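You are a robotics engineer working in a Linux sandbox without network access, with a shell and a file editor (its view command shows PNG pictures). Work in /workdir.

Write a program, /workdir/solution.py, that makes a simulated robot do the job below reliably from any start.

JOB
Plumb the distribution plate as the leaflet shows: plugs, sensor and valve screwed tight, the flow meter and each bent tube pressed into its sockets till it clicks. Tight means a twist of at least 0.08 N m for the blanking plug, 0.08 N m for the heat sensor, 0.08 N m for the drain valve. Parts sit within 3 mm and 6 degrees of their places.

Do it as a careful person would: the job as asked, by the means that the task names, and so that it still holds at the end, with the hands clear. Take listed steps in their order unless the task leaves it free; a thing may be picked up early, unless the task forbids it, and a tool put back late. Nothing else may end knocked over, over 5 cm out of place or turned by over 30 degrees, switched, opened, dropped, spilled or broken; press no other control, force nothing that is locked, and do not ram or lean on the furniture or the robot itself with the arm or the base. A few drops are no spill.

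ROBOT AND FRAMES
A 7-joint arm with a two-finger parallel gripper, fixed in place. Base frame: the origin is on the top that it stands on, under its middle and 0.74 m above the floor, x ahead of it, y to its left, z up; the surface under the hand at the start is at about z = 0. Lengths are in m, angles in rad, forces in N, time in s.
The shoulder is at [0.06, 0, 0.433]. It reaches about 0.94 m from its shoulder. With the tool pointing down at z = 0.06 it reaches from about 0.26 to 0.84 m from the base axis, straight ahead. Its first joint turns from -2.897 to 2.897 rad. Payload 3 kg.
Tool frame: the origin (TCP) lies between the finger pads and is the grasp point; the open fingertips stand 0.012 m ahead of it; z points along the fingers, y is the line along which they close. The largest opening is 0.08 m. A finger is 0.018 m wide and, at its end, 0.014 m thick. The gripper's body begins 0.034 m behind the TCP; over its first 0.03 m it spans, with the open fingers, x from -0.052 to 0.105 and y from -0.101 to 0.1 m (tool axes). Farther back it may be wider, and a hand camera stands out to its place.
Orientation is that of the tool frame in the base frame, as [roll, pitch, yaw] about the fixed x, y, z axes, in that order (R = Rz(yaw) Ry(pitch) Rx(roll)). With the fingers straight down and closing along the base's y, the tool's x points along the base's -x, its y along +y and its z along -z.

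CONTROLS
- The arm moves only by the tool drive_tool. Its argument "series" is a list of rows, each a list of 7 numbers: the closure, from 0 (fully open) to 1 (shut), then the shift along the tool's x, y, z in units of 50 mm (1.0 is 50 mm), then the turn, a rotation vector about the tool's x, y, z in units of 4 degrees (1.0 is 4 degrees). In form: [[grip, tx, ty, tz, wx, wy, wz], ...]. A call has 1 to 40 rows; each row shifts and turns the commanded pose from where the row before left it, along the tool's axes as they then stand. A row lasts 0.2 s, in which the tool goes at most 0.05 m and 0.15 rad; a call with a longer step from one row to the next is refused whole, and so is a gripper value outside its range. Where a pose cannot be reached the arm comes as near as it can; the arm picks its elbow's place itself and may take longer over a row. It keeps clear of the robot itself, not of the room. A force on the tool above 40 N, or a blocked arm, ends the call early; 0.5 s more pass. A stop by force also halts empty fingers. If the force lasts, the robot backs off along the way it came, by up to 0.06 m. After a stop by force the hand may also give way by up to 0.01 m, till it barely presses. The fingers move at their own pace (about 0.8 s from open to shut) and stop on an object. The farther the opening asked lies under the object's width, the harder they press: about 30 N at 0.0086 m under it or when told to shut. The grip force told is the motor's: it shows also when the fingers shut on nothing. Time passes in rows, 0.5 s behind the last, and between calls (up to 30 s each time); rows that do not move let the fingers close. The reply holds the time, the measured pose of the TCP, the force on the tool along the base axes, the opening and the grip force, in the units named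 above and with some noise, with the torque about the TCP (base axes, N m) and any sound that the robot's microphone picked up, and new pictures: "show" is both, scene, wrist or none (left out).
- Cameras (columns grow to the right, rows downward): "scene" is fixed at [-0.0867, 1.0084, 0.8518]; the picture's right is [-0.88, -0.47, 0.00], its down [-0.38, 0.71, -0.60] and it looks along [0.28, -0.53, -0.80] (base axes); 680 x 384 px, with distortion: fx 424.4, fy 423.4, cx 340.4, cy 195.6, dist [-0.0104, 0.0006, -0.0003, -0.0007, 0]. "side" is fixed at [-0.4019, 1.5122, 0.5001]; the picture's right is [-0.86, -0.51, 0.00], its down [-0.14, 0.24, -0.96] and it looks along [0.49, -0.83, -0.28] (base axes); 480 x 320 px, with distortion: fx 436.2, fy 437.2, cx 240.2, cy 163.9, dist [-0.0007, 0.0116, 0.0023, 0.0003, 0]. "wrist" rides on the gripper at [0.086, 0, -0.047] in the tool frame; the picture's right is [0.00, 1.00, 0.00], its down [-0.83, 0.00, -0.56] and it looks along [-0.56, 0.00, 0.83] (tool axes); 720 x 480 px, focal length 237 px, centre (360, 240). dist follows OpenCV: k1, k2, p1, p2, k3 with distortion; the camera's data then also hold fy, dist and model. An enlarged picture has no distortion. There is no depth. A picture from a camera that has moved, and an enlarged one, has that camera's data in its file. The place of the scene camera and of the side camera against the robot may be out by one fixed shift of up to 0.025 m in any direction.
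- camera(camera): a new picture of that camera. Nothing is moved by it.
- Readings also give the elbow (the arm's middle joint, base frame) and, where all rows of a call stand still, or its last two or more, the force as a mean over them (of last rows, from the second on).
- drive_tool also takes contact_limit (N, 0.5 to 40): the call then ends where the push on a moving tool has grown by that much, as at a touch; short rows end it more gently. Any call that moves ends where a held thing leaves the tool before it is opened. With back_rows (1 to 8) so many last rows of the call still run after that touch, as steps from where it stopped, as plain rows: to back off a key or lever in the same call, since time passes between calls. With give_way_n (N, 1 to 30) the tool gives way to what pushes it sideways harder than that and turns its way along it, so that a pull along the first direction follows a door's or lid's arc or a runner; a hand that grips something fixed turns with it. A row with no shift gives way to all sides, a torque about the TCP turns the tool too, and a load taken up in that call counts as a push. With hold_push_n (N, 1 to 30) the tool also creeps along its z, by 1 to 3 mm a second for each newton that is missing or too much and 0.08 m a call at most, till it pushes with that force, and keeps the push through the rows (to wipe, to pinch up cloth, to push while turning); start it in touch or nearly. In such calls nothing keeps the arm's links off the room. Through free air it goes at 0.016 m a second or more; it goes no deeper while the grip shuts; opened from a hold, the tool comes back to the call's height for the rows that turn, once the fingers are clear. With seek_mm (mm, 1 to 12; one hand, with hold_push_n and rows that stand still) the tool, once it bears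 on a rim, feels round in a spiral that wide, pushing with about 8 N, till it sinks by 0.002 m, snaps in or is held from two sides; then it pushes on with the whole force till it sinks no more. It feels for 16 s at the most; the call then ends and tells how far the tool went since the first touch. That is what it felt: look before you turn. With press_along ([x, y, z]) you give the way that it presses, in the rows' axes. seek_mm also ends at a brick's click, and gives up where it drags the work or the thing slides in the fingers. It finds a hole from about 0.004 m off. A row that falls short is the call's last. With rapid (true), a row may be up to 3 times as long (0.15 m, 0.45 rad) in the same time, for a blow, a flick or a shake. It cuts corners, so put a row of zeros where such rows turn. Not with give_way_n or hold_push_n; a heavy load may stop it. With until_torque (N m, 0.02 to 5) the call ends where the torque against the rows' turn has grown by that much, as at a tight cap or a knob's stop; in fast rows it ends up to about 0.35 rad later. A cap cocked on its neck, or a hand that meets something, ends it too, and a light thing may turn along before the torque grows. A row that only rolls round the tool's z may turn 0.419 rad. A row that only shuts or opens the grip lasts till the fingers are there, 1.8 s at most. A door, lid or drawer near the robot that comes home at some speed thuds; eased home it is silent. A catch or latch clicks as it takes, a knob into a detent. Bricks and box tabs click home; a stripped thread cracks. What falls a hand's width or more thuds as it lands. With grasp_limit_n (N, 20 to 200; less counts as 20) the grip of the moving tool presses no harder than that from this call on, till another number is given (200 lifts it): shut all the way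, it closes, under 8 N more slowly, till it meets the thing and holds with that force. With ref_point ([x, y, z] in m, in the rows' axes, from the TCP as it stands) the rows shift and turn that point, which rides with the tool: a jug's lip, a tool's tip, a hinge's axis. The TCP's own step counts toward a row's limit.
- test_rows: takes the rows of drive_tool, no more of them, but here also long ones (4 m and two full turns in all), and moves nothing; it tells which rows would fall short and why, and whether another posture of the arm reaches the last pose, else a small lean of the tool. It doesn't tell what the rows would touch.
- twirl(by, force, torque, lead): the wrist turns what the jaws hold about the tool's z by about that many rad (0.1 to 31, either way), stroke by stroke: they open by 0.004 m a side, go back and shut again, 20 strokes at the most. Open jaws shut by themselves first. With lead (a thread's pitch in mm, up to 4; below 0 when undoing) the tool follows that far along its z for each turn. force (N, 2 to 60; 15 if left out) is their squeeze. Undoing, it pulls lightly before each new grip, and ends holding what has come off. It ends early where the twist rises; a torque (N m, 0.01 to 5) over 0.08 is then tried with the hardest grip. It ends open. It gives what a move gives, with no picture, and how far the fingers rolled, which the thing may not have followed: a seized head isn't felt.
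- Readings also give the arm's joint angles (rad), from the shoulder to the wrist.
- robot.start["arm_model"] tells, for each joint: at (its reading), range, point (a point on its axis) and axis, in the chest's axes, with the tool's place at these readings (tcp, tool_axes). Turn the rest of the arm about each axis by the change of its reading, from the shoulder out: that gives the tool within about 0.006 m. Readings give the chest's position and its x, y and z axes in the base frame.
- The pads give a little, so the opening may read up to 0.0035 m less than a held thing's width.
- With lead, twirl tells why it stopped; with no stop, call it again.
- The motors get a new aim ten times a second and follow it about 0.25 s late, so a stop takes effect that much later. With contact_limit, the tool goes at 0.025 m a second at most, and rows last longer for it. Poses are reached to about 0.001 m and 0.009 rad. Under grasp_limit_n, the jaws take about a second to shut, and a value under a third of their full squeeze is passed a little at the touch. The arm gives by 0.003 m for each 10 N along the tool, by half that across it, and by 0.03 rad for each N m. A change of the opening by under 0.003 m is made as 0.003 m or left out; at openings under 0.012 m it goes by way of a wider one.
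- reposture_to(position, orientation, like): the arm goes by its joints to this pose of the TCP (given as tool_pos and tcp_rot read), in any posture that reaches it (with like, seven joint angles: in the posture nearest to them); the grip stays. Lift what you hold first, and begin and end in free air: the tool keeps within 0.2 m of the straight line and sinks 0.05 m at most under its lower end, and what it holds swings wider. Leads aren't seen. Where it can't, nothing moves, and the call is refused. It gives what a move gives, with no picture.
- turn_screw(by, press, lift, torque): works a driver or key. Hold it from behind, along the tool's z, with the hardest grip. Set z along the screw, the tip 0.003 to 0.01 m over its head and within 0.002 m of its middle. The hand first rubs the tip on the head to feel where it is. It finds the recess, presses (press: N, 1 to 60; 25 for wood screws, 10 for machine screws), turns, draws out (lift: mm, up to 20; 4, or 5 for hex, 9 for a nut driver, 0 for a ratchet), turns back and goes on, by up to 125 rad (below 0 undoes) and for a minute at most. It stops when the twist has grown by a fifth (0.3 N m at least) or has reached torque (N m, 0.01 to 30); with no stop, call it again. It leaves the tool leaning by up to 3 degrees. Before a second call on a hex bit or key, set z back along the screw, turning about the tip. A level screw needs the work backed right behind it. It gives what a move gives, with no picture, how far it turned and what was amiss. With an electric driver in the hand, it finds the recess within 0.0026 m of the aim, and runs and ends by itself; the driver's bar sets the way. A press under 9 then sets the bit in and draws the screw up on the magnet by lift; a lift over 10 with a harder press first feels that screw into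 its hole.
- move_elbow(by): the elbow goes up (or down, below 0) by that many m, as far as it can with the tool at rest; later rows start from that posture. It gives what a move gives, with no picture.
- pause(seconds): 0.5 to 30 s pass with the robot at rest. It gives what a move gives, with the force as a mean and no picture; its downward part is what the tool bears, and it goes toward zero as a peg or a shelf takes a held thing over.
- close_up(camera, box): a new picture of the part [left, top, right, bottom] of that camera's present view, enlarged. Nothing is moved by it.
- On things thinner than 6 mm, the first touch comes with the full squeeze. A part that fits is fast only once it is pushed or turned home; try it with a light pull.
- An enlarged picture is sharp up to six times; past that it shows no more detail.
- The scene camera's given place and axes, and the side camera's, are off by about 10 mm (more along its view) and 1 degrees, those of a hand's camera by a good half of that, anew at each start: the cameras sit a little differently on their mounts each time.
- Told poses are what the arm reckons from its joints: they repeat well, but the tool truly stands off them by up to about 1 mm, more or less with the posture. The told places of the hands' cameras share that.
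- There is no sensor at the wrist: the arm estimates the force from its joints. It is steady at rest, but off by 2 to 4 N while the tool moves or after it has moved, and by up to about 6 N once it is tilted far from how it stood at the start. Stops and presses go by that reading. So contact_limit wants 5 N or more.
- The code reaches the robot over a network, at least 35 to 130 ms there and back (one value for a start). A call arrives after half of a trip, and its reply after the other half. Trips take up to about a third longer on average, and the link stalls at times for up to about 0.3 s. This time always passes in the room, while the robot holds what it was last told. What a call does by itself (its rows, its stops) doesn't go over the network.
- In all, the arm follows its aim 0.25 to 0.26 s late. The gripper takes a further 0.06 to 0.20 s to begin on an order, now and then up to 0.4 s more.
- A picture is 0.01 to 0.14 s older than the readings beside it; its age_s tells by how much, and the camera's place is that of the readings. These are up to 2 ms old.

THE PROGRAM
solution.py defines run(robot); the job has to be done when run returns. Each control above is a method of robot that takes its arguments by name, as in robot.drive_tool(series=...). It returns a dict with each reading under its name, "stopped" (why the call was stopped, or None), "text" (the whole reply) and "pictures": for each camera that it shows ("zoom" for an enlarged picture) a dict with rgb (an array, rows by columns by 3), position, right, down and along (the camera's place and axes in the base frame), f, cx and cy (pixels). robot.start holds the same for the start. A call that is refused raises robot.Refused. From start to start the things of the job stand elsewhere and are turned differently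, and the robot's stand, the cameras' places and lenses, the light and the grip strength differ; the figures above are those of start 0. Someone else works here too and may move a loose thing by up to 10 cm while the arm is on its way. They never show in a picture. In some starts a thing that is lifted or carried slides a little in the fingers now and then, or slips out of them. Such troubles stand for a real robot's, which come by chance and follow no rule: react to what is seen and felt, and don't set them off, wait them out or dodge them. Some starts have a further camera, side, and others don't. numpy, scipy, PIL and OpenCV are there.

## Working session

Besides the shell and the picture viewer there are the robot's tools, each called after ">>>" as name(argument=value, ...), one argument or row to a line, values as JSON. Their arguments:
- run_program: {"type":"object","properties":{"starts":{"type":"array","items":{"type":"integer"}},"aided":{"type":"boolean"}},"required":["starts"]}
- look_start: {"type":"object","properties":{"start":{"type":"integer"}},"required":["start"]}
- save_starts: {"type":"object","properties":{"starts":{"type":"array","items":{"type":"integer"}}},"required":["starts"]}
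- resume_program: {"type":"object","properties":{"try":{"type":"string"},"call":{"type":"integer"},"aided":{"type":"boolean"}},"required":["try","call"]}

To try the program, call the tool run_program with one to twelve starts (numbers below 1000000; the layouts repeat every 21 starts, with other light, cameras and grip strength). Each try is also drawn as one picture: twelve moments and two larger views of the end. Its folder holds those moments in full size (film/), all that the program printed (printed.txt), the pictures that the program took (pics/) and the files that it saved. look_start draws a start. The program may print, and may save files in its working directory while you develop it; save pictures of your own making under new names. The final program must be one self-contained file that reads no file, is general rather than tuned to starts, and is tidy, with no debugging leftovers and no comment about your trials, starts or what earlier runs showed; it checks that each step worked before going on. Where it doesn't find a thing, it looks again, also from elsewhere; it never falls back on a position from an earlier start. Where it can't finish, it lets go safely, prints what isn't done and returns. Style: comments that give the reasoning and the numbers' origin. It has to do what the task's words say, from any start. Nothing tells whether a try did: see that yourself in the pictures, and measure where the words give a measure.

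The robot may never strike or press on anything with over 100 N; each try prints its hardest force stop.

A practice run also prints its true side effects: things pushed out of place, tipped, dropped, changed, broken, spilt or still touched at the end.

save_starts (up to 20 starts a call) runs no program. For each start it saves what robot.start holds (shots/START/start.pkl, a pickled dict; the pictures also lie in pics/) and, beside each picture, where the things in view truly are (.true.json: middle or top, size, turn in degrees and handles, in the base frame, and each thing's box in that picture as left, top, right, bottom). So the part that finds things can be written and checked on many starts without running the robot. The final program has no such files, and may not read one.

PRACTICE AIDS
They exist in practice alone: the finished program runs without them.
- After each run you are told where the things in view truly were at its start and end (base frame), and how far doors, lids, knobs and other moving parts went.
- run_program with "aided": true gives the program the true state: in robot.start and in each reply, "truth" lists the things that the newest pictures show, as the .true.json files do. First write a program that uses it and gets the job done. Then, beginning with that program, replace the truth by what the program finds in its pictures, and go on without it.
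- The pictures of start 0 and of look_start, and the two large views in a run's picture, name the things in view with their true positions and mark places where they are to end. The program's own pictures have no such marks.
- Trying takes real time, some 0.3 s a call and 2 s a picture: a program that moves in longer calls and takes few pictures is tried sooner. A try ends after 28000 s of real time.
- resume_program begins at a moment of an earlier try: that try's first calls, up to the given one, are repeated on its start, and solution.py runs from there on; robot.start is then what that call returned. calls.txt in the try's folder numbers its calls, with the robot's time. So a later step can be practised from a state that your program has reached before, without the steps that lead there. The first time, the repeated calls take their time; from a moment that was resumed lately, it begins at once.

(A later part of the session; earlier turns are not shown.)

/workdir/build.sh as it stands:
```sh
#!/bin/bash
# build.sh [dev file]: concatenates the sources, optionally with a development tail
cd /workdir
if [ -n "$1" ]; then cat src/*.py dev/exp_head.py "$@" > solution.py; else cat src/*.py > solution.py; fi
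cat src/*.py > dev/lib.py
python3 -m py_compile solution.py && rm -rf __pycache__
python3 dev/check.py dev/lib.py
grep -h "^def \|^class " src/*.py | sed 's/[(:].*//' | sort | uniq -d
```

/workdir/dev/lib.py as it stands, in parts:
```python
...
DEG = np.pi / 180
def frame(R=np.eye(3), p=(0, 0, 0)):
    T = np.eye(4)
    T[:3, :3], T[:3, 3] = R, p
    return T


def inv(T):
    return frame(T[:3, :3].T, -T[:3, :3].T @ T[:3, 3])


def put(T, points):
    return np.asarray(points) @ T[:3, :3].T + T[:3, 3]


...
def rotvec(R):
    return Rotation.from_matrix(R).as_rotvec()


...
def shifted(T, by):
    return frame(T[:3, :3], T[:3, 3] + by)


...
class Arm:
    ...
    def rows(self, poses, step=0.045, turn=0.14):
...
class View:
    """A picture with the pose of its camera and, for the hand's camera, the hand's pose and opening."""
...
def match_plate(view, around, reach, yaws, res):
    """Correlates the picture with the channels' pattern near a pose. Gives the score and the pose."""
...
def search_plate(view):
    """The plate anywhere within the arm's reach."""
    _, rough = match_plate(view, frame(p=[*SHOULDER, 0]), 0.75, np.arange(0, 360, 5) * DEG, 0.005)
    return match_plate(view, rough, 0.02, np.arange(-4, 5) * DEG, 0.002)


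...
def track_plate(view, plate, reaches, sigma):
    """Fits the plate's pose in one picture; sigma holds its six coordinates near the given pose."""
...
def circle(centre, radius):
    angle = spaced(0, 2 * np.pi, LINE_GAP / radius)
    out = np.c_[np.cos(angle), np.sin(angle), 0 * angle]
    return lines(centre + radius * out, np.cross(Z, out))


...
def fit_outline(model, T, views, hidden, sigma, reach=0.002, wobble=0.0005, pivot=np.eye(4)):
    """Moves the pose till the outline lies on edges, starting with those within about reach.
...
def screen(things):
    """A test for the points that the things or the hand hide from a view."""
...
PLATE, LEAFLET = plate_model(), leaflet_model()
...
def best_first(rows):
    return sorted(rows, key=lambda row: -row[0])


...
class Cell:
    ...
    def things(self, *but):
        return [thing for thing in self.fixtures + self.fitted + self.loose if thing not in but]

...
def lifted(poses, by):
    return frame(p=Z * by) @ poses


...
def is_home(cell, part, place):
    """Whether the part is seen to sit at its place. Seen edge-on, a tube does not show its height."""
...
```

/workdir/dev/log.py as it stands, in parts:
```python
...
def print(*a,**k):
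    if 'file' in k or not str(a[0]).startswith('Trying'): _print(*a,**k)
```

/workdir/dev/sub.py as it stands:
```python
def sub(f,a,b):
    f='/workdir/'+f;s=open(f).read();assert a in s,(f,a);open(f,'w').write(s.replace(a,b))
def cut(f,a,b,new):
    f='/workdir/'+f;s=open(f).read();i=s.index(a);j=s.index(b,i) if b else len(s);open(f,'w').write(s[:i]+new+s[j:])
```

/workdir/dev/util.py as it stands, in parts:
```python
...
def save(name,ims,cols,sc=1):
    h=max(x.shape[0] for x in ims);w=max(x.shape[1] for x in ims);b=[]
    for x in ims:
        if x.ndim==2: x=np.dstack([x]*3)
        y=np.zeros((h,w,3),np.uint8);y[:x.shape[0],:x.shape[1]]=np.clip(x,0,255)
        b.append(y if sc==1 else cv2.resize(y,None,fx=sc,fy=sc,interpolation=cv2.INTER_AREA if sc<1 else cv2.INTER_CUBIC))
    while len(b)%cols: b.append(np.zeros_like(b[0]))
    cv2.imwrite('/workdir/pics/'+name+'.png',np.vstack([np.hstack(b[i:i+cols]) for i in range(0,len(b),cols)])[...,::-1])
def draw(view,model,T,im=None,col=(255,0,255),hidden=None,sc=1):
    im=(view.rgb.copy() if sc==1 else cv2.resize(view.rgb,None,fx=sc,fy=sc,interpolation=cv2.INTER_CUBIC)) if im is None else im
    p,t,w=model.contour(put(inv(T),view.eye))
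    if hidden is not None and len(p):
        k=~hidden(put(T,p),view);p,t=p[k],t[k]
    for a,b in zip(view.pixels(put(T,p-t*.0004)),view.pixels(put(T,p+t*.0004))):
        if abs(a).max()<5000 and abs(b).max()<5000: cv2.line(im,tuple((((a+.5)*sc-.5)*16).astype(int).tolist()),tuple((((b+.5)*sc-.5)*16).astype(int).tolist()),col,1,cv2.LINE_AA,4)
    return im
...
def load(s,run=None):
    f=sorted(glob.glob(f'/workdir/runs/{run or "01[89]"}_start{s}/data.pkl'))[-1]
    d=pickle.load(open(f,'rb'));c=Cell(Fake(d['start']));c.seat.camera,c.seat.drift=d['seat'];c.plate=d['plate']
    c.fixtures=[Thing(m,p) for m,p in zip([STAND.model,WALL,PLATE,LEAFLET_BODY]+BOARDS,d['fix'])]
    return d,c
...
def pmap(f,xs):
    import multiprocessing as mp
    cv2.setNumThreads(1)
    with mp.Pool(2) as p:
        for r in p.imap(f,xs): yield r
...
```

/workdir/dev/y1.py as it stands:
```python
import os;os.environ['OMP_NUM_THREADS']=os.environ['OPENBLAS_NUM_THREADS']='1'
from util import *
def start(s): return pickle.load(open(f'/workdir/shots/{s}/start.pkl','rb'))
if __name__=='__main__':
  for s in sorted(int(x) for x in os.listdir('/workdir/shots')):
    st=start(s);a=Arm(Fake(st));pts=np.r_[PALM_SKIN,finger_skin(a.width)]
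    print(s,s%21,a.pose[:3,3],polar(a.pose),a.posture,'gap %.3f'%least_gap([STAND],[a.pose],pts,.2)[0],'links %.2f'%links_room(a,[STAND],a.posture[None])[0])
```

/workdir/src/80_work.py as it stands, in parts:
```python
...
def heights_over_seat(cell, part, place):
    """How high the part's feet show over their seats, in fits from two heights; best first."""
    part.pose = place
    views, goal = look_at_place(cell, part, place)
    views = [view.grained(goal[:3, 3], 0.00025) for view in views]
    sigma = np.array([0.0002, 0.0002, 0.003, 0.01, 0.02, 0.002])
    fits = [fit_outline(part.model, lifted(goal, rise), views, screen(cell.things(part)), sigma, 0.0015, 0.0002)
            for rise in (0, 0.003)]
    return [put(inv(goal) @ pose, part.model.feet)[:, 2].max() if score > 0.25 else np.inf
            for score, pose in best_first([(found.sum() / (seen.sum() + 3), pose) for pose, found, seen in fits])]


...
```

View /workdir/pics/z1.png

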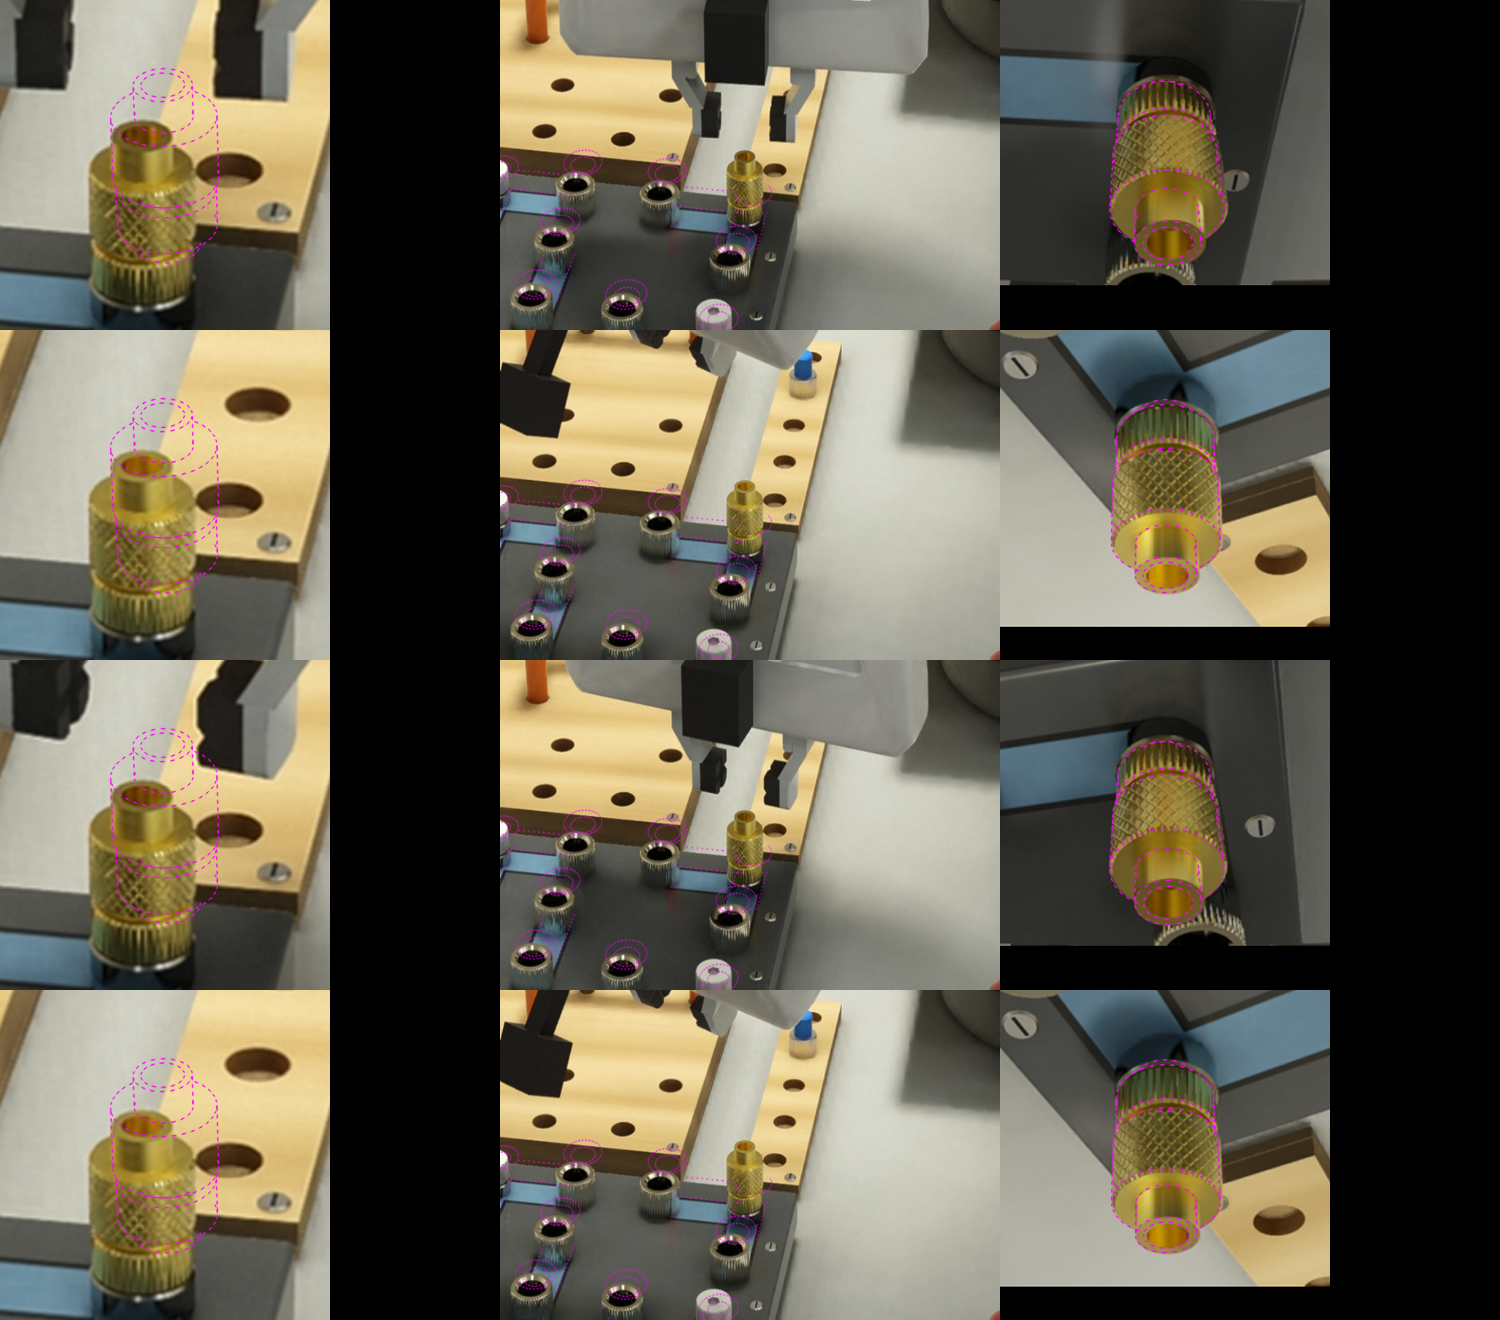

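```bash
cd /workdir; sed -n 134,280p src/30_view.py; sed -n 66,170p src/60_sight.py; grep -n "scene_known\|snap_from_afar\|cell.scene\|self.scene" src/*.py; grep -h " scene " runs/0[2345]*/log.txt | cut -c1-120 | sort -u | head -60
```

```text
    return cv2.resize(image, None, fx=0.25, fy=0.25, interpolation=cv2.INTER_AREA).astype(np.float32), half


def match_plate(view, around, reach, yaws, res):
    """Correlates the picture with the channels' pattern near a pose. Gives the score and the pose."""
    rgb = view.rgb.astype(np.float32)
    blue = (rgb[..., 2] - rgb[..., 0]) / (rgb.sum(-1) + 60)
    blue = np.clip(blue - cv2.GaussianBlur(blue, (0, 0), view.f * 0.04), -0.05, 0.1)
    axis = np.arange(-reach - 0.19, reach + 0.19, res)
    top = view.overhead(blue, around, axis, axis, PLATE_TOP)
    top += 0.004 * (np.indices(top.shape).sum(0) % 2)      # a faint chequer keeps blank areas from scoring
    best = -1.0, around
    for yaw in yaws:
        stencil, half = channel_stencil(res, yaw)
        _, score, _, at = cv2.minMaxLoc(cv2.matchTemplate(top, stencil, cv2.TM_CCOEFF_NORMED))
        if score > best[0]:
            best = score, around @ frame(rot(Z * yaw), [*axis[at + half], 0])
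    return best


def search_plate(view):
    """The plate anywhere within the arm's reach."""
    _, rough = match_plate(view, frame(p=[*SHOULDER, 0]), 0.75, np.arange(0, 360, 5) * DEG, 0.005)
    return match_plate(view, rough, 0.02, np.arange(-4, 5) * DEG, 0.002)


def channel_borders():
    """Points on the long sides of the blue channels, with their outward normals."""
    points, normals = [], []
    for a, b in CHANNELS:
        a, b = node(a, PLATE_TOP), node(b, PLATE_TOP)
        along = unit(b - a)
        for s in np.arange(0.002, length(b - a), 0.003):
            for normal in np.cross(Z, along), np.cross(along, Z):
                points.append(a + s * along + CHANNEL_HALF_WIDTH * normal)
                normals.append(normal)
    return np.array(points), np.array(normals)


def measure_channels(view, plate, reach):
    """Finds the channels' borders within reach pixels: model points, pixels and pixel normals."""
    points, normals = channel_borders()
    sight = put(inv(plate), view.eye) - points
    nodes = np.array([node(n)[:2] for n in NODES])
    keep = np.ones(len(points), bool)
    for height in np.linspace(0, SOCKET_TOP - PLATE_TOP, 5):        # not behind a socket
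        passing = (points + sight * height / sight[:, 2:])[:, None, :2]
        keep &= length(passing - nodes).min(1) > SOCKET_RADIUS + 0.0025
    uv = view.pixels(put(plate, points))
    keep &= view.shows(uv, reach + 4)
    points, normals, uv = points[keep], normals[keep], uv[keep]
    if len(points) == 0:
        return points, uv, uv
    along = unit(view.pixels(put(plate, points + 1e-3 * np.cross(normals, Z))) - uv)
    across = along[:, ::-1] * [1, -1]
    across *= np.sign(((view.pixels(put(plate, points + 1e-3 * normals)) - uv) * across).sum(1))[:, None]
    image = view.rgb[..., 2] - np.float32(0.4) * view.rgb[..., 0]
    s = np.arange(-reach - 1, reach + 1.1, 0.5)
    line = uv[:, None] + across[:, None] * s[:, None]
    profile = np.mean([sample(image, line + k * along[:, None]) for k in (-1.5, -0.5, 0.5, 1.5)], 0)
    offset, height = peaks(profile[:, :-2] - profile[:, 2:], s[1:-1])
    good = height > 4
    return points[good], (uv + across * offset[:, None])[good], across[good]


def peaks(curves, s):
    """Place (by a parabola through the top) and height of each row's maximum; 0 high at a row's end."""
    i = curves[:, 1:-1].argmax(1) + 1
    a, b, c = (curves[np.arange(len(i)), i + k] for k in (-1, 0, 1))
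    offset = 0.5 * (a - c) / np.minimum(a - 2 * b + c, -1e-6)
    return s[i] + np.clip(offset, -1, 1) * (s[1] - s[0]), np.where((b >= a) & (b >= c), b, 0)


def misfit(view, plate, marks):
    points, uv, across = marks
    return ((view.pixels(put(plate, points)) - uv) * across).sum(1)


def track_plate(view, plate, reaches, sigma):
    """Fits the plate's pose in one picture; sigma holds its six coordinates near the given pose."""
    step, marks = np.zeros(6), None
    for reach in reaches:
        marks = measure_channels(view, plate @ nudge(step), reach)
        if len(marks[0]) < 20:
            return plate, None
        fit = least_squares(lambda s: np.r_[misfit(view, plate @ nudge(s), marks), s / sigma], step,
                            loss='cauchy', f_scale=reach / 5, x_scale=1e-3)
        step = fit.x
    good = abs(fit.fun[:-6]) < 0.8
    return plate @ nudge(step), [m[good] for m in marks] if good.mean() > 0.5 else None


def adjust(seen, plate, start):
    """The camera's seat and the plate's pose that explain the marks of all pictures best."""
    # The seat is off by some mm and half a degree; the plate is level on the table at z = 0.
    sigma = np.array([0.005, 0.005, 0.01, 0.009, 0.009, 0.009, 0.005, 0.005, 1, 1, 0.0004, 0.001, 0.001, 1])

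    def residuals(x):
        parts, seat = [x / sigma], Seat(x)
        for view, marks in seen:
            view.pose = seat.place(view.hand)
            # A picture's marks share the arm's error of about 0.4 pixels, so they count as six readings.
            parts.append(misfit(view, plate @ nudge(x[8:]), marks) / 0.4 * np.sqrt(6 / max(len(marks[0]), 100)))
        return np.concatenate(parts)

    return least_squares(residuals, start, x_scale=1e-3).x


def calibrate(views, plate):
    """Solves for the camera's true seat on the hand and the plate's pose together."""
    loose, tight = np.array([0.02] * 3 + [0.03] * 3), np.array([0.001] * 3 + [0.003] * 3)
    seen = []
    for view in views:
        score, guess = match_plate(view, plate, 0.03, np.arange(-3, 4) * DEG, 0.002)
        _, marks = track_plate(view, guess, (5, 3, 2), loose)
        if score > 0.35 and marks is not None and len(marks[0]) > 100:
            seen.append((view, marks))
    if len(seen) < 3:
        raise Trouble('the plate shows in too few pictures')
    x = adjust(seen, plate, np.zeros(14))
    seen = []
    for view in views:                  # with the first estimate, glimpses of the plate count too
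        view.pose = Seat(x).place(view.hand)
        _, marks = track_plate(view, plate @ nudge(x[8:]), (6, 3, 2), tight)
        if marks is not None and len(marks[0]) > 30:
            seen.append((view, marks))
    x = adjust(seen, plate, x)
    seat, plate = Seat(x), plate @ nudge(x[8:])
    for view in views:
        view.pose = seat.place(view.hand)
    if len(seen) < 5 or np.median([np.median(abs(misfit(view, plate, marks))) for view, marks in seen]) > 0.8:
        raise Trouble('the pictures of the plate disagree')
    return seat, plate


def calibrate_fixed(views, plate):
    """The fixed camera's true pose, from the picture that shows most of the plate; None if none shows enough."""
    most, pose = 100, None
    for view in views:
        _, guess = match_plate(view, plate, 0.08, np.arange(-4, 5) * DEG, 0.002)
        seen, marks = track_plate(view, guess, (5, 3, 2), np.array([0.02] * 3 + [0.03] * 3))
        if marks is not None and len(marks[0]) > most:
            most, pose = len(marks[0]), plate @ inv(seen) @ view.pose
    return pose
            hands = np.array([viewpoint(target, away * more, *row) for row in rows])
            room = reach(self.arm, self.things(), hands, self.arm.joints.seeds(hands, USUAL))[1]
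            good = (room > 0.1) & (least_gap(self.things(), hands, points) > 0.015)
            found.append((hands[good], rows[good, 0], rows[good, 1]))
            if good.sum() >= 12:
                break
        return [np.concatenate(column) for column in zip(*found)]

    def tour(self, stops):
        """Pictures of the table from the stops, which are given as in SURVEY."""
        views = []
        for x, y, spin, away in stops:
            hands, spins, slants = self.vantages(put(self.plate, [x, y, 0]), away)
            if len(hands):
                travel(self.arm, hands[np.argmin(abs(spins - spin) + 1.5 * abs(slants - 20 * DEG))], self.things())
                views.append(self.snap_box([120, 0, 600, 320]))     # the part of the picture above the fingers
        return views

    def find_plate(self):
        """The plate's rough place from the fixed camera, bettered with the hand's."""
        picture = self.robot.camera(camera='scene')['pictures']['scene']
        pose = frame(np.c_[picture['right'], picture['down'], picture['along']], picture['position'])
        self.scene = View(picture, pose)
        _, self.plate = search_plate(self.scene)
        self.fixtures = [STAND, Thing(WALL, self.plate), Thing(UNSEEN, self.plate)]
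        for view in self.tour([(0, -0.02, 0, 0.4)]):
            score, self.plate = match_plate(view, self.plate, 0.1, np.arange(-6, 7) * DEG, 0.003)
            if score > 0.35:
                return
        raise Trouble('the plate was not found')

    def survey(self):
        """Calibrates both cameras on the plate, and finds the racks and the leaflet. Gives the views."""
        self.find_plate()
        self.fixtures = [STAND, Thing(WALL, self.plate), Thing(UNSEEN, self.plate)]
        views, from_afar = [], []
        for stops in batches(SURVEY, 4):    # at one of these times the arm is out of the fixed camera's way
            views += self.tour(stops)
            from_afar.append(self.snap_from_afar(put(self.plate, PLATE.outline[:, :3]), 20))
        self.seat, self.plate = calibrate(views, self.plate)
        if (pose := calibrate_fixed(from_afar, self.plate)) is not None:
            self.scene.pose, self.scene_known = pose, True
        self.fixtures = [STAND, Thing(WALL, self.plate), Thing(PLATE, self.plate), find_leaflet(views, self.plate),
                         *[find_board(model, views, self.plate) for model in BOARDS]]
        return views

    def look_round(self, part, count=3):
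        """Close pictures of a part and what is near it, from sides that differ and are not hidden."""
        kind, target = part.model, put(part.pose, part.model.middle)
        hands, spins, _ = self.vantages(target, 0.2 + kind.size / 2)
        if not len(hands):
            raise Trouble(f'the {kind.name} cannot be looked at')
        eyes = carry(hands, CAMERA[None, :3, 3])[:, 0]
        points, others = put(part.pose, kind.skin[::len(kind.skin) // 30]), self.things(part)
        spin = polar(self.arm.pose)[5]
        merit = np.array([1 - hides(others, points, eye).mean() for eye in eyes]) - 0.03 * abs(spins - spin)
        sights, chosen = unit(target - eyes), []
        for _ in range(count):
            parted = np.min([np.minimum(length(sights - sights[i]), 0.7) for i in chosen] or [0], 0)
            chosen.append(np.argmax(merit + 1.5 * parted))
        views = []
        for i in sorted(chosen, key=lambda i: spins[i], reverse=bool(spins[chosen].mean() < spin)):
            travel(self.arm, hands[i], self.things())
            views.append(self.snap(target + np.r_[np.eye(3)[:2], -np.eye(3)[:2]] * (kind.size + 0.06)))
        return views
src/60_sight.py:32:        self.scene, self.scene_known = None, False      # the fixed camera's view, and whether its pose is calibrated
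src/60_sight.py:52:    def snap_from_afar(self, points, margin=8):
src/60_sight.py:54:        picture = self.robot.close_up(camera='scene', box=self.scene.box_round(points, margin))['pictures']['zoom']
src/60_sight.py:55:        return View(picture, self.scene.pose, self.arm.pose, self.arm.width)
src/60_sight.py:88:        self.scene = View(picture, pose)
src/60_sight.py:89:        _, self.plate = search_plate(self.scene)
src/60_sight.py:104:            from_afar.append(self.snap_from_afar(put(self.plate, PLATE.outline[:, :3]), 20))
src/60_sight.py:107:            self.scene.pose, self.scene_known = pose, True
src/80_work.py:124:    if not cell.scene_known:
src/80_work.py:126:    view = cell.snap_from_afar(put(part.pose, part.model.skin))
  47   36 scene (array([-10.89,   7.22,  -4.47]), array([ 0.64,  0.69, -0.31]))
  52   37 scene (array([-9.78,  0.69, 23.08]), array([-0.53,  0.16, -0.33]))
  53   35 scene (array([-38.91,  19.52,  53.55]), array([-1.  , -2.46,  1.54]))
  53   37 scene (array([-1.41,  5.84, -3.53]), array([-0.15, -0.84,  0.12]))
  54   37 scene (array([ 0.64, -6.65, -0.82]), array([-0.33,  0.26,  0.52]))
  58   37 scene (array([-5.31, -6.68, -6.16]), array([ 0.11, -0.05, -0.01]))
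  60   39 scene (array([  4.19, -29.09,   0.46]), array([-0.13, -0.15, -0.48]))
  61   37 scene (array([  2.82, -27.69,   1.53]), array([ 0.14, -0.37,  0.15]))
  61   39 scene (array([-2.35, -2.49, 12.59]), array([ 0.45, -0.2 ,  0.01]))
  64   37 scene (array([-7.87, 13.99,  6.65]), array([0.61, 0.33, 0.29]))
  66   39 scene (array([-17.26,  11.46,  11.88]), array([0.18, 0.64, 0.39]))
```

```bash
cd /workdir/dev; cat > z2.py <<'E'
from y1 import *
d=pickle.load(open('../runs/051_start77/k0039_cell.pkl','rb'));plate=d['plate']
ims=[]
for f in sorted(glob.glob('../runs/050_start77/pics/0[0-4]?_zoom.json')):
    j=json.load(open(f))
    if j['position'][2]<.6: continue
    j['rgb']=cv2.imread(f[:-4]+'png')[...,::-1].copy();v=View(j,frame(np.c_[j['right'],j['down'],j['along']],j['position']))
    sc,guess=match_plate(v, plate, 0.08, np.arange(-4, 5) * DEG, 0.002)
    seen,marks=track_plate(v,guess,(5,3,2),np.array([0.02] * 3 + [0.03] * 3))
    T,fo,n=fit_outline(PLATE,seen,[v],nohide,np.array([1e-5]*6),.0005)
    print(f[-13:],'%.2f'%sc,marks and len(marks[0]),(inv(plate)@guess)[:3,3]*1e3,(inv(plate)@seen)[:3,3]*1e3,rotvec((inv(plate)@seen)[:3,:3])/DEG,fo/n,v.f)
    im=draw(v,PLATE,seen)
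    if marks:
        for u in marks[1]: cv2.circle(im,tuple(u.astype(int).tolist()),1,(255,255,0),-1)
    ims+=[draw(v,PLATE,guess),im]
save('z2',ims,2)
E
python3 z2.py
```

```text
013_zoom.json 0.52 126 [-36. -22.   0.] [ -2.48 -14.58 -22.82] [-1.   -2.47 -1.56] [0.29] 1509.0
024_zoom.json 0.52 127 [-36. -22.   0.] [ -2.45 -14.53 -22.86] [-0.96 -2.47 -1.52] [0.29] 1509.0
034_zoom.json 0.51 127 [-36. -22.   0.] [ -2.64 -14.62 -22.69] [-1.   -2.46 -1.54] [0.28] 1509.0
044_zoom.json 0.51 186 [-36. -22.   0.] [ -4.5  -11.69 -29.13] [ 0.08  0.64 -0.19] [0.71] 1509.0
```

View /workdir/pics/z2.png

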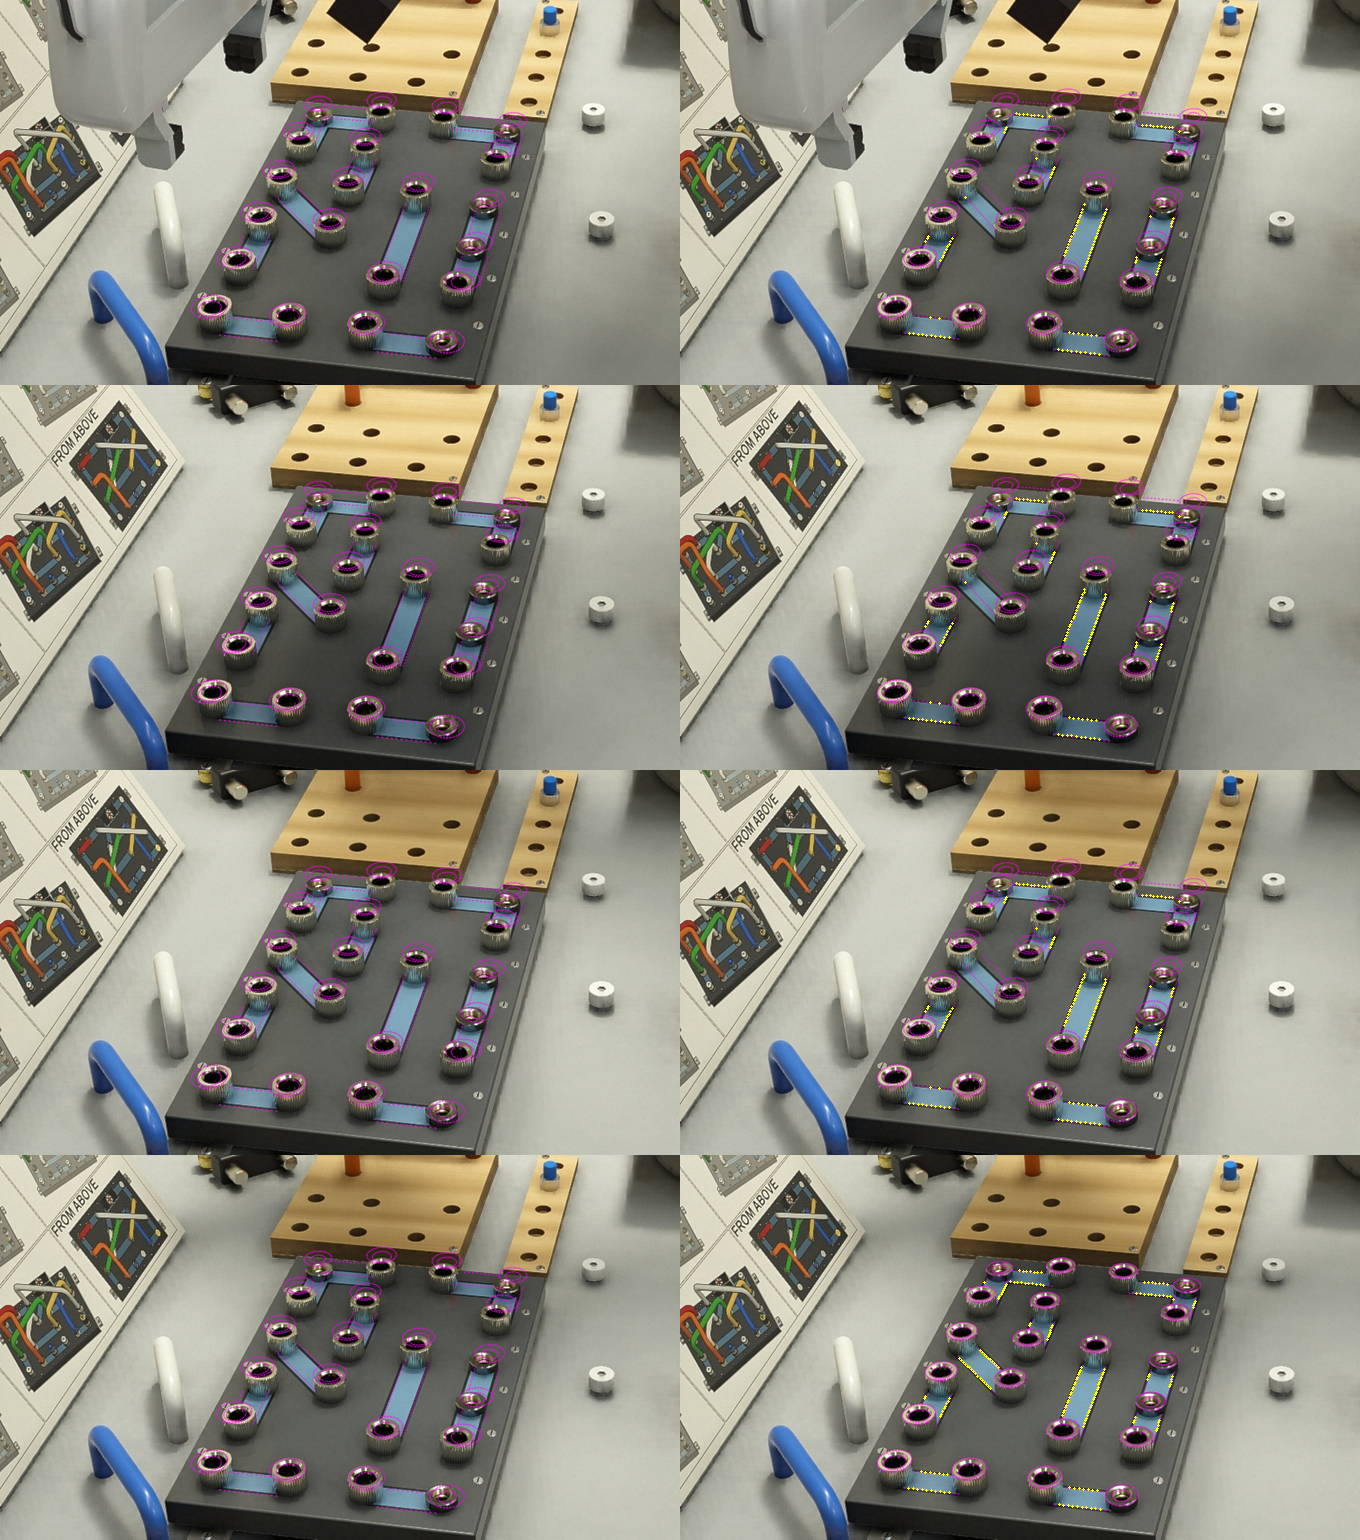

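```bash
cd /workdir/dev; cat > z3.py <<'E'
from y1 import *
def V(f):
    j=json.load(open(f));j['rgb']=cv2.imread(f[:-4]+'png')[...,::-1].copy();return View(j,frame(Rotation.from_matrix(np.c_[j['right'],j['down'],j['along']]).as_matrix(),j['position']))
def one(r):
    fs=sorted(glob.glob(r+'/pics/0[0-5]?_zoom.json'));sc=V(r+'/pics/000_scene.json')
    if json.load(open(r+'/pics/000_scene.json')).get('f') is None: return r
    far=[f for f in fs if json.load(open(f))['position'][2]>.55][:4];near=V(fs[0])
    _,plate=search_plate(sc);s,plate=match_plate(near,plate,.1,np.arange(-6,7)*DEG,.003);out=[]
    plate=track_plate(near,plate,(5,3,2),np.array([.02,.02,.0005,.001,.001,.03]))[0]
    t=time.time();best=old=(0,0)
    for f in far:
        v=V(f);row=[]
        for h in 0,-.025,.025:
            sc_,guess=match_plate(v,shifted(plate,Z*h),.08,np.arange(-4,5)*DEG,.002)
            seen,marks=track_plate(v,guess,(5,3,2),np.array([0.02] * 3 + [0.03] * 3));n=len(marks[0]) if marks else 0
            T,fo,m=fit_outline(PLATE,seen,[v],nohide,np.array([1e-5]*6),.0005)
            row.append('%3d/%.2f'%(n,fo[0]/m[0]));best=max(best,(n,round(fo[0]/m[0],2)))
            if h==0: old=max(old,(n,round(fo[0]/m[0],2)))
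        out.append(' '.join(row))
    return '%s old %d %.2f new %d %.2f | '%(r[8:],*old,*best)+' | '.join(out)+' %.0fs'%(time.time()-t)
for x in pmap(one,sorted(glob.glob('../runs/0[45][04]_start*'))): print(x,flush=True)
E
time timeout 500 python3 z3.py
```

```text
040_start105 old 198 0.77 new 199 0.77 | 198/0.77 198/0.77 120/0.17 | 198/0.77 199/0.77 122/0.18 | 197/0.74 198/0.73 138/0.17 | 198/0.76 199/0.76 137/0.16 3s
040_start107 old 211 0.75 new 211 0.75 | 210/0.74 210/0.74 210/0.74 | 211/0.75 211/0.75 142/0.29 | 211/0.72 211/0.72 141/0.25 | 211/0.73 211/0.73 139/0.24 3s
040_start109 old 228 0.84 new 228 0.84 | 228/0.84 228/0.84 228/0.84 | 228/0.83 228/0.83 228/0.83 | 228/0.83 228/0.83 228/0.83 | 228/0.82 228/0.82 228/0.82 3s
040_start112 old 182 0.63 new 182 0.63 | 182/0.63 182/0.63 182/0.63 | 182/0.63 182/0.63 182/0.63 | 182/0.61 182/0.61 182/0.61 | 182/0.63 182/0.63 182/0.63 3s
040_start113 old 227 0.83 new 227 0.83 | 227/0.83 227/0.83 227/0.83 | 227/0.83 227/0.83 227/0.83 | 227/0.81 227/0.81 227/0.81 | 227/0.81 227/0.81 227/0.81 3s
040_start114 old 218 0.76 new 219 0.75 | 218/0.75 219/0.75 218/0.75 | 218/0.76 218/0.76 218/0.76 | 218/0.73 218/0.73 218/0.73 | 218/0.74 218/0.74 218/0.74 3s
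040_start115 old 204 0.77 new 204 0.77 | 204/0.77 145/0.45 204/0.77 | 204/0.77 140/0.26 204/0.77 | 204/0.76 142/0.72 204/0.76 | 204/0.77 204/0.77 204/0.77 3s
040_start116 old 220 0.77 new 220 0.77 | 220/0.70 129/0.16 220/0.70 | 220/0.77 220/0.77 220/0.77 | 220/0.74 126/0.17 220/0.74 | 220/0.75 134/0.18 220/0.75 3s
040_start117 old 202 0.72 new 202 0.73 | 201/0.73 201/0.73 128/0.27 | 201/0.73 202/0.73 130/0.28 | 202/0.72 202/0.72 134/0.27 | 201/0.74 201/0.74 128/0.29 3s
040_start118 old 214 0.79 new 214 0.79 | 214/0.79 214/0.79 145/0.27 | 214/0.79 214/0.79 137/0.27 | 214/0.78 214/0.78 145/0.27 | 214/0.79 214/0.79 143/0.27 3s
040_start119 old 202 0.79 new 202 0.79 | 202/0.78 130/0.24 202/0.78 | 202/0.79 134/0.24 202/0.79 | 202/0.76 138/0.23 202/0.76 | 202/0.77 136/0.25 202/0.77 3s
040_start120 old 209 0.72 new 209 0.72 | 209/0.70 209/0.70 147/0.28 | 209/0.71 209/0.71 135/0.28 | 209/0.71 209/0.71 152/0.28 | 209/0.72 209/0.72 144/0.28 3s
044_start100 old 215 0.73 new 215 0.73 | 215/0.72 215/0.72 155/0.28 | 215/0.73 215/0.73 155/0.28 | 136/0.43 139/0.43 110/0.14 |  45/0.10  44/0.10  18/0.00 2s
044_start101 old 221 0.79 new 221 0.79 | 221/0.78 221/0.78 221/0.78 | 221/0.79 221/0.79 221/0.79 | 221/0.77 221/0.77 156/0.32 | 221/0.79 221/0.79 221/0.79 3s
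044_start102 old 267 0.74 new 267 0.74 | 267/0.74 267/0.74 267/0.74 |  38/0.04  95/0.28  35/0.02 | 267/0.73 267/0.73 267/0.73 | 267/0.73 267/0.73 267/0.73 3s
044_start103 old 153 0.25 new 205 0.80 | 152/0.33 133/0.21 205/0.80 | 153/0.25 136/0.21 204/0.80 | 152/0.31 129/0.19 204/0.76 | 152/0.32 130/0.21 204/0.78 3s
044_start104 old 243 0.78 new 243 0.78 | 243/0.75 243/0.75 243/0.75 | 243/0.78 243/0.78 243/0.78 | 243/0.74 243/0.74 243/0.74 | 243/0.76 243/0.76 243/0.76 3s
multiprocessing.pool.RemoteTraceback: 
"""
Traceback (most recent call last):
  File "/workdir/dev/z3.py", line 7, in one
    far=[f for f in fs if json.load(open(f))['position'][2]>.55][:4];near=V(fs[0])
                                                                            ~~^^^
IndexError: list index out of range
"""

The above exception was the direct cause of the following exception:

Traceback (most recent call last):
  File "/workdir/dev/z3.py", line 21, in <module>
    for x in pmap(one,sorted(glob.glob('../runs/0[45][04]_start*'))): print(x,flush=True)
             ~~~~^^^^^^^^^^^^^^^^^^^^^^^^^^^^^^^^^^^^^^^^^^^^^^^^^^^
  File "/workdir/dev/util.py", line 55, in pmap
    for r in p.imap(f,xs): yield r
             ~~~~~~^^^^^^
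IndexError: list index out of range

real	0m28.274s
user	0m52.579s
sys	0m1.430s
```

```bash
cd /workdir/dev; cat > /tmp/ed.py <<'E'
from sub import *
cut('src/30_view.py','def calibrate_fixed(views, plate):',None,
'''def calibrate_fixed(views, plate):
    """The fixed camera's true pose, from the picture that shows most of the plate; None if none shows enough.

    The camera's height may be out by some cm, which changes the pattern's size, so the match starts from several.
    A fit to wrong borders misses the sockets' rims, and has edges under far less than half of the plate's outline.
    """
    fits = []
    for view in views:
        for height in np.arange(-2, 3) * 0.02:
            _, guess = match_plate(view, shifted(plate, height * Z), 0.08, np.arange(-4, 5) * DEG, 0.002)
            pose, _ = track_plate(view, guess, (5, 3, 2), np.array([0.02] * 3 + [0.03] * 3))
            _, found, seen = fit_outline(PLATE, pose, [view], screen([]), np.full(6, 1e-5), 0.0005)
            fits.append((found[0] / (seen[0] + 3), plate @ inv(pose) @ view.pose))
    score, pose = best_first(fits)[0]
    return pose if score > 0.5 else None
''')
sub('src/80_work.py','''    return [put(inv(goal) @ pose, part.model.feet)[:, 2].max() if score > 0.25 else np.inf
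            for score, pose in best_first([(found.sum() / (seen.sum() + 3), pose) for pose, found, seen in fits])]
''','''    # The arm may hide the part from the fixed camera, so it is enough that the hand's camera shows it clearly.
    heights = [put(inv(goal) @ pose, part.model.feet)[:, 2].max()
               if max(found.sum() / (seen.sum() + 3), found[-1] / (seen[-1] + 3)) > 0.25 else np.inf
               for pose, found, seen in fits]
    return sorted_by_score
''')
E
grep -n "def best_first" -A5 ../src/*.py; grep -n "def shifted" -A5 ../src/*.py; grep -n "def balanced" -A12 ../src/*.py
```

```text
../src/50_find.py:218:def best_first(rows):
../src/50_find.py-219-    return sorted(rows, key=lambda row: -row[0])
../src/50_find.py-220-
../src/50_find.py-221-
../src/50_find.py-222-def find_kind(kind, count, bars, views, known, piled=False):
../src/50_find.py-223-    """Poses for a sort of part, at places that differ, as rows of score and pose."""
../src/10_base.py:65:def shifted(T, by):
../src/10_base.py-66-    return frame(T[:3, :3], T[:3, 3] + by)
../src/10_base.py-67-
../src/10_base.py-68-
../src/10_base.py-69-def unit(v):
../src/10_base.py-70-    return v / np.maximum(np.linalg.norm(v, axis=-1, keepdims=True), 1e-12)
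../src/35_shape.py:114:def balanced(weight, normals):
../src/35_shape.py-115-    """Weights that let many parallel lines count for less, since any long edge matches them all."""
../src/35_shape.py-116-    return weight / np.sqrt(np.exp(((normals @ normals.T) ** 2 - 1) / 0.15) @ weight + 3)
../src/35_shape.py-117-
../src/35_shape.py-118-
../src/35_shape.py-119-def turned(profile, at=np.zeros(3)):
../src/35_shape.py-120-    """Pieces and outline of a lathe part, from rows of radius, lower and upper height."""
../src/35_shape.py-121-    pieces, outline = [], []
../src/35_shape.py-122-    for radius, low, high in profile:
../src/35_shape.py-123-        low, high = at + Z * low, at + Z * high
../src/35_shape.py-124-        pieces.append(rod(low, high, radius))
../src/35_shape.py-125-        outline += [straight(low, high, radius), circle(low, radius), circle(high, radius)]
../src/35_shape.py-126-    return pieces, outline
```

```bash
cd /workdir/dev; python3 - <<'E'
s=open('/tmp/ed.py').read();s=s[:s.index("sub('src/80_work.py'")]
s+='''cut('src/80_work.py','    fits = [fit_outline(part.model, lifted(goal, rise)','def is_home(',
"""    rows = []
    for rise in 0, 0.003:
        pose, found, seen = fit_outline(part.model, lifted(goal, rise), views, screen(cell.things(part)), sigma,
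                                        0.0015, 0.0002)
        score = found.sum() / (seen.sum() + 3)
        # The arm may hide the part from the fixed camera, so it is enough that the hand's camera shows it.
        shows = max(score, found[-1] / (seen[-1] + 3)) > 0.25
        rows.append((score, put(inv(goal) @ pose, part.model.feet)[:, 2].max() if shows else np.inf))
    return [height for _, height in best_first(rows)]


""")
'''
open('/tmp/ed.py','w').write(s)
E
PYTHONPATH=.:$PYTHONPATH python3 /tmp/ed.py; cd ..; ./build.sh; diff dev/keep/solution_v4.py solution.py; cd dev; cat > z4.py <<'E'
from y1 import *
import lib
def V(f):
    j=json.load(open(f));j['rgb']=cv2.imread(f[:-4]+'png')[...,::-1].copy();return View(j,frame(Rotation.from_matrix(np.c_[j['right'],j['down'],j['along']]).as_matrix(),j['position']))
def one(r):
    fs=sorted(glob.glob(r+'/pics/0[0-5]?_zoom.json'));sc=V(r+'/pics/000_scene.json')
    if not fs: return r
    far=[V(f) for f in fs if json.load(open(f))['position'][2]>.55][:4];near=V(fs[0])
    _,plate=search_plate(sc);s,plate=match_plate(near,plate,.1,np.arange(-6,7)*DEG,.003)
    plate=track_plate(near,plate,(5,3,2),np.array([.02,.02,.0005,.001,.001,.03]))[0]
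    got=[]
    def bf(rows): got.append([r[0] for r in rows]);return best_first(rows)
    lib.best_first=bf;t=time.process_time();pose=calibrate_fixed(far,plate);g=np.sort(got[0])[::-1]
    return '%s %d %.2f good %d  worst-good/best-bad %s  %s %.0fs'%(r[8:],len(far),g[0],(g>g[0]-.08).sum(),g[g<g[0]-.08][:2],None if pose is None else ((pose[:3,3]-far[0].eye)*1e3).round(),time.process_time()-t)
for x in pmap(one,sorted(glob.glob('../runs/0[45][04]_start*'))): print(x,flush=True)
E
time timeout 500 python3 z4.py
```

```text
559,560c559,564
<     """The fixed camera's true pose, from the picture that shows most of the plate; None if none shows enough."""
<     most, pose = 100, None
---
>     """The fixed camera's true pose, from the picture that shows most of the plate; None if none shows enough.
> 
>     The camera's height may be out by some cm, which changes the pattern's size, so the match starts from several.
>     A fit to wrong borders misses the sockets' rims, and has edges under far less than half of the plate's outline.
>     """
>     fits = []
562,566c566,572
<         _, guess = match_plate(view, plate, 0.08, np.arange(-4, 5) * DEG, 0.002)
<         seen, marks = track_plate(view, guess, (5, 3, 2), np.array([0.02] * 3 + [0.03] * 3))
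<         if marks is not None and len(marks[0]) > most:
<             most, pose = len(marks[0]), plate @ inv(seen) @ view.pose
<     return pose
---
>         for height in np.arange(-2, 3) * 0.02:
>             _, guess = match_plate(view, shifted(plate, height * Z), 0.08, np.arange(-4, 5) * DEG, 0.002)
>             pose, _ = track_plate(view, guess, (5, 3, 2), np.array([0.02] * 3 + [0.03] * 3))
>             _, found, seen = fit_outline(PLATE, pose, [view], screen([]), np.full(6, 1e-5), 0.0005)
>             fits.append((found[0] / (seen[0] + 3), plate @ inv(pose) @ view.pose))
>     score, pose = best_first(fits)[0]
>     return pose if score > 0.5 else None
2440,2443c2446,2454
<     fits = [fit_outline(part.model, lifted(goal, rise), views, screen(cell.things(part)), sigma, 0.0015, 0.0002)
<             for rise in (0, 0.003)]
<     return [put(inv(goal) @ pose, part.model.feet)[:, 2].max() if score > 0.25 else np.inf
<             for score, pose in best_first([(found.sum() / (seen.sum() + 3), pose) for pose, found, seen in fits])]
---
>     rows = []
>     for rise in 0, 0.003:
>         pose, found, seen = fit_outline(part.model, lifted(goal, rise), views, screen(cell.things(part)), sigma,
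>                                         0.0015, 0.0002)
>         score = found.sum() / (seen.sum() + 3)
>         # The arm may hide the part from the fixed camera, so it is enough that the hand's camera shows it.
>         shows = max(score, found[-1] / (seen[-1] + 3)) > 0.25
>         rows.append((score, put(inv(goal) @ pose, part.model.feet)[:, 2].max() if shows else np.inf))
>     return [height for _, height in best_first(rows)]
multiprocessing.pool.RemoteTraceback: 
"""
Traceback (most recent call last):
  File "/workdir/dev/z4.py", line 13, in one
    lib.best_first=bf;t=time.process_time();pose=calibrate_fixed(far,plate);g=np.sort(got[0])[::-1]
                                                 ~~~~~~~~~~~~~~~^^^^^^^^^^^
  File "/workdir/dev/lib.py", line 569, in calibrate_fixed
    _, found, seen = fit_outline(PLATE, pose, [view], screen([]), np.full(6, 1e-5), 0.0005)
                     ~~~~~~~~~~~^^^^^^^^^^^^^^^^^^^^^^^^^^^^^^^^^^^^^^^^^^^^^^^^^^^^^^^^^^^
  File "/workdir/dev/lib.py", line 777, in fit_outline
    parts = [edge_curves(model, T, view, hidden, offsets) for view in views]
             ~~~~~~~~~~~^^^^^^^^^^^^^^^^^^^^^^^^^^^^^^^^^
  File "/workdir/dev/lib.py", line 749, in edge_curves
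    seen[seen] = ~hidden(put(T, points[seen]), view)
                  ~~~~~~^^^^^^^^^^^^^^^^^^^^^^^^^^^^
  File "/workdir/dev/lib.py", line 1019, in hidden
    on_hand = length(view.eye - view.hand[:3, 3]) < 0.12        # then the camera's own box is not in the way
                                ~~~~~~~~~^^^^^^^
TypeError: 'NoneType' object is not subscriptable
"""

The above exception was the direct cause of the following exception:

Traceback (most recent call last):
  File "/workdir/dev/z4.py", line 15, in <module>
    for x in pmap(one,sorted(glob.glob('../runs/0[45][04]_start*'))): print(x,flush=True)
             ~~~~^^^^^^^^^^^^^^^^^^^^^^^^^^^^^^^^^^^^^^^^^^^^^^^^^^^
  File "/workdir/dev/util.py", line 55, in pmap
    for r in p.imap(f,xs): yield r
             ~~~~~~^^^^^^
TypeError: 'NoneType' object is not subscriptable

real	0m1.184s
user	0m1.513s
sys	0m0.082s
```

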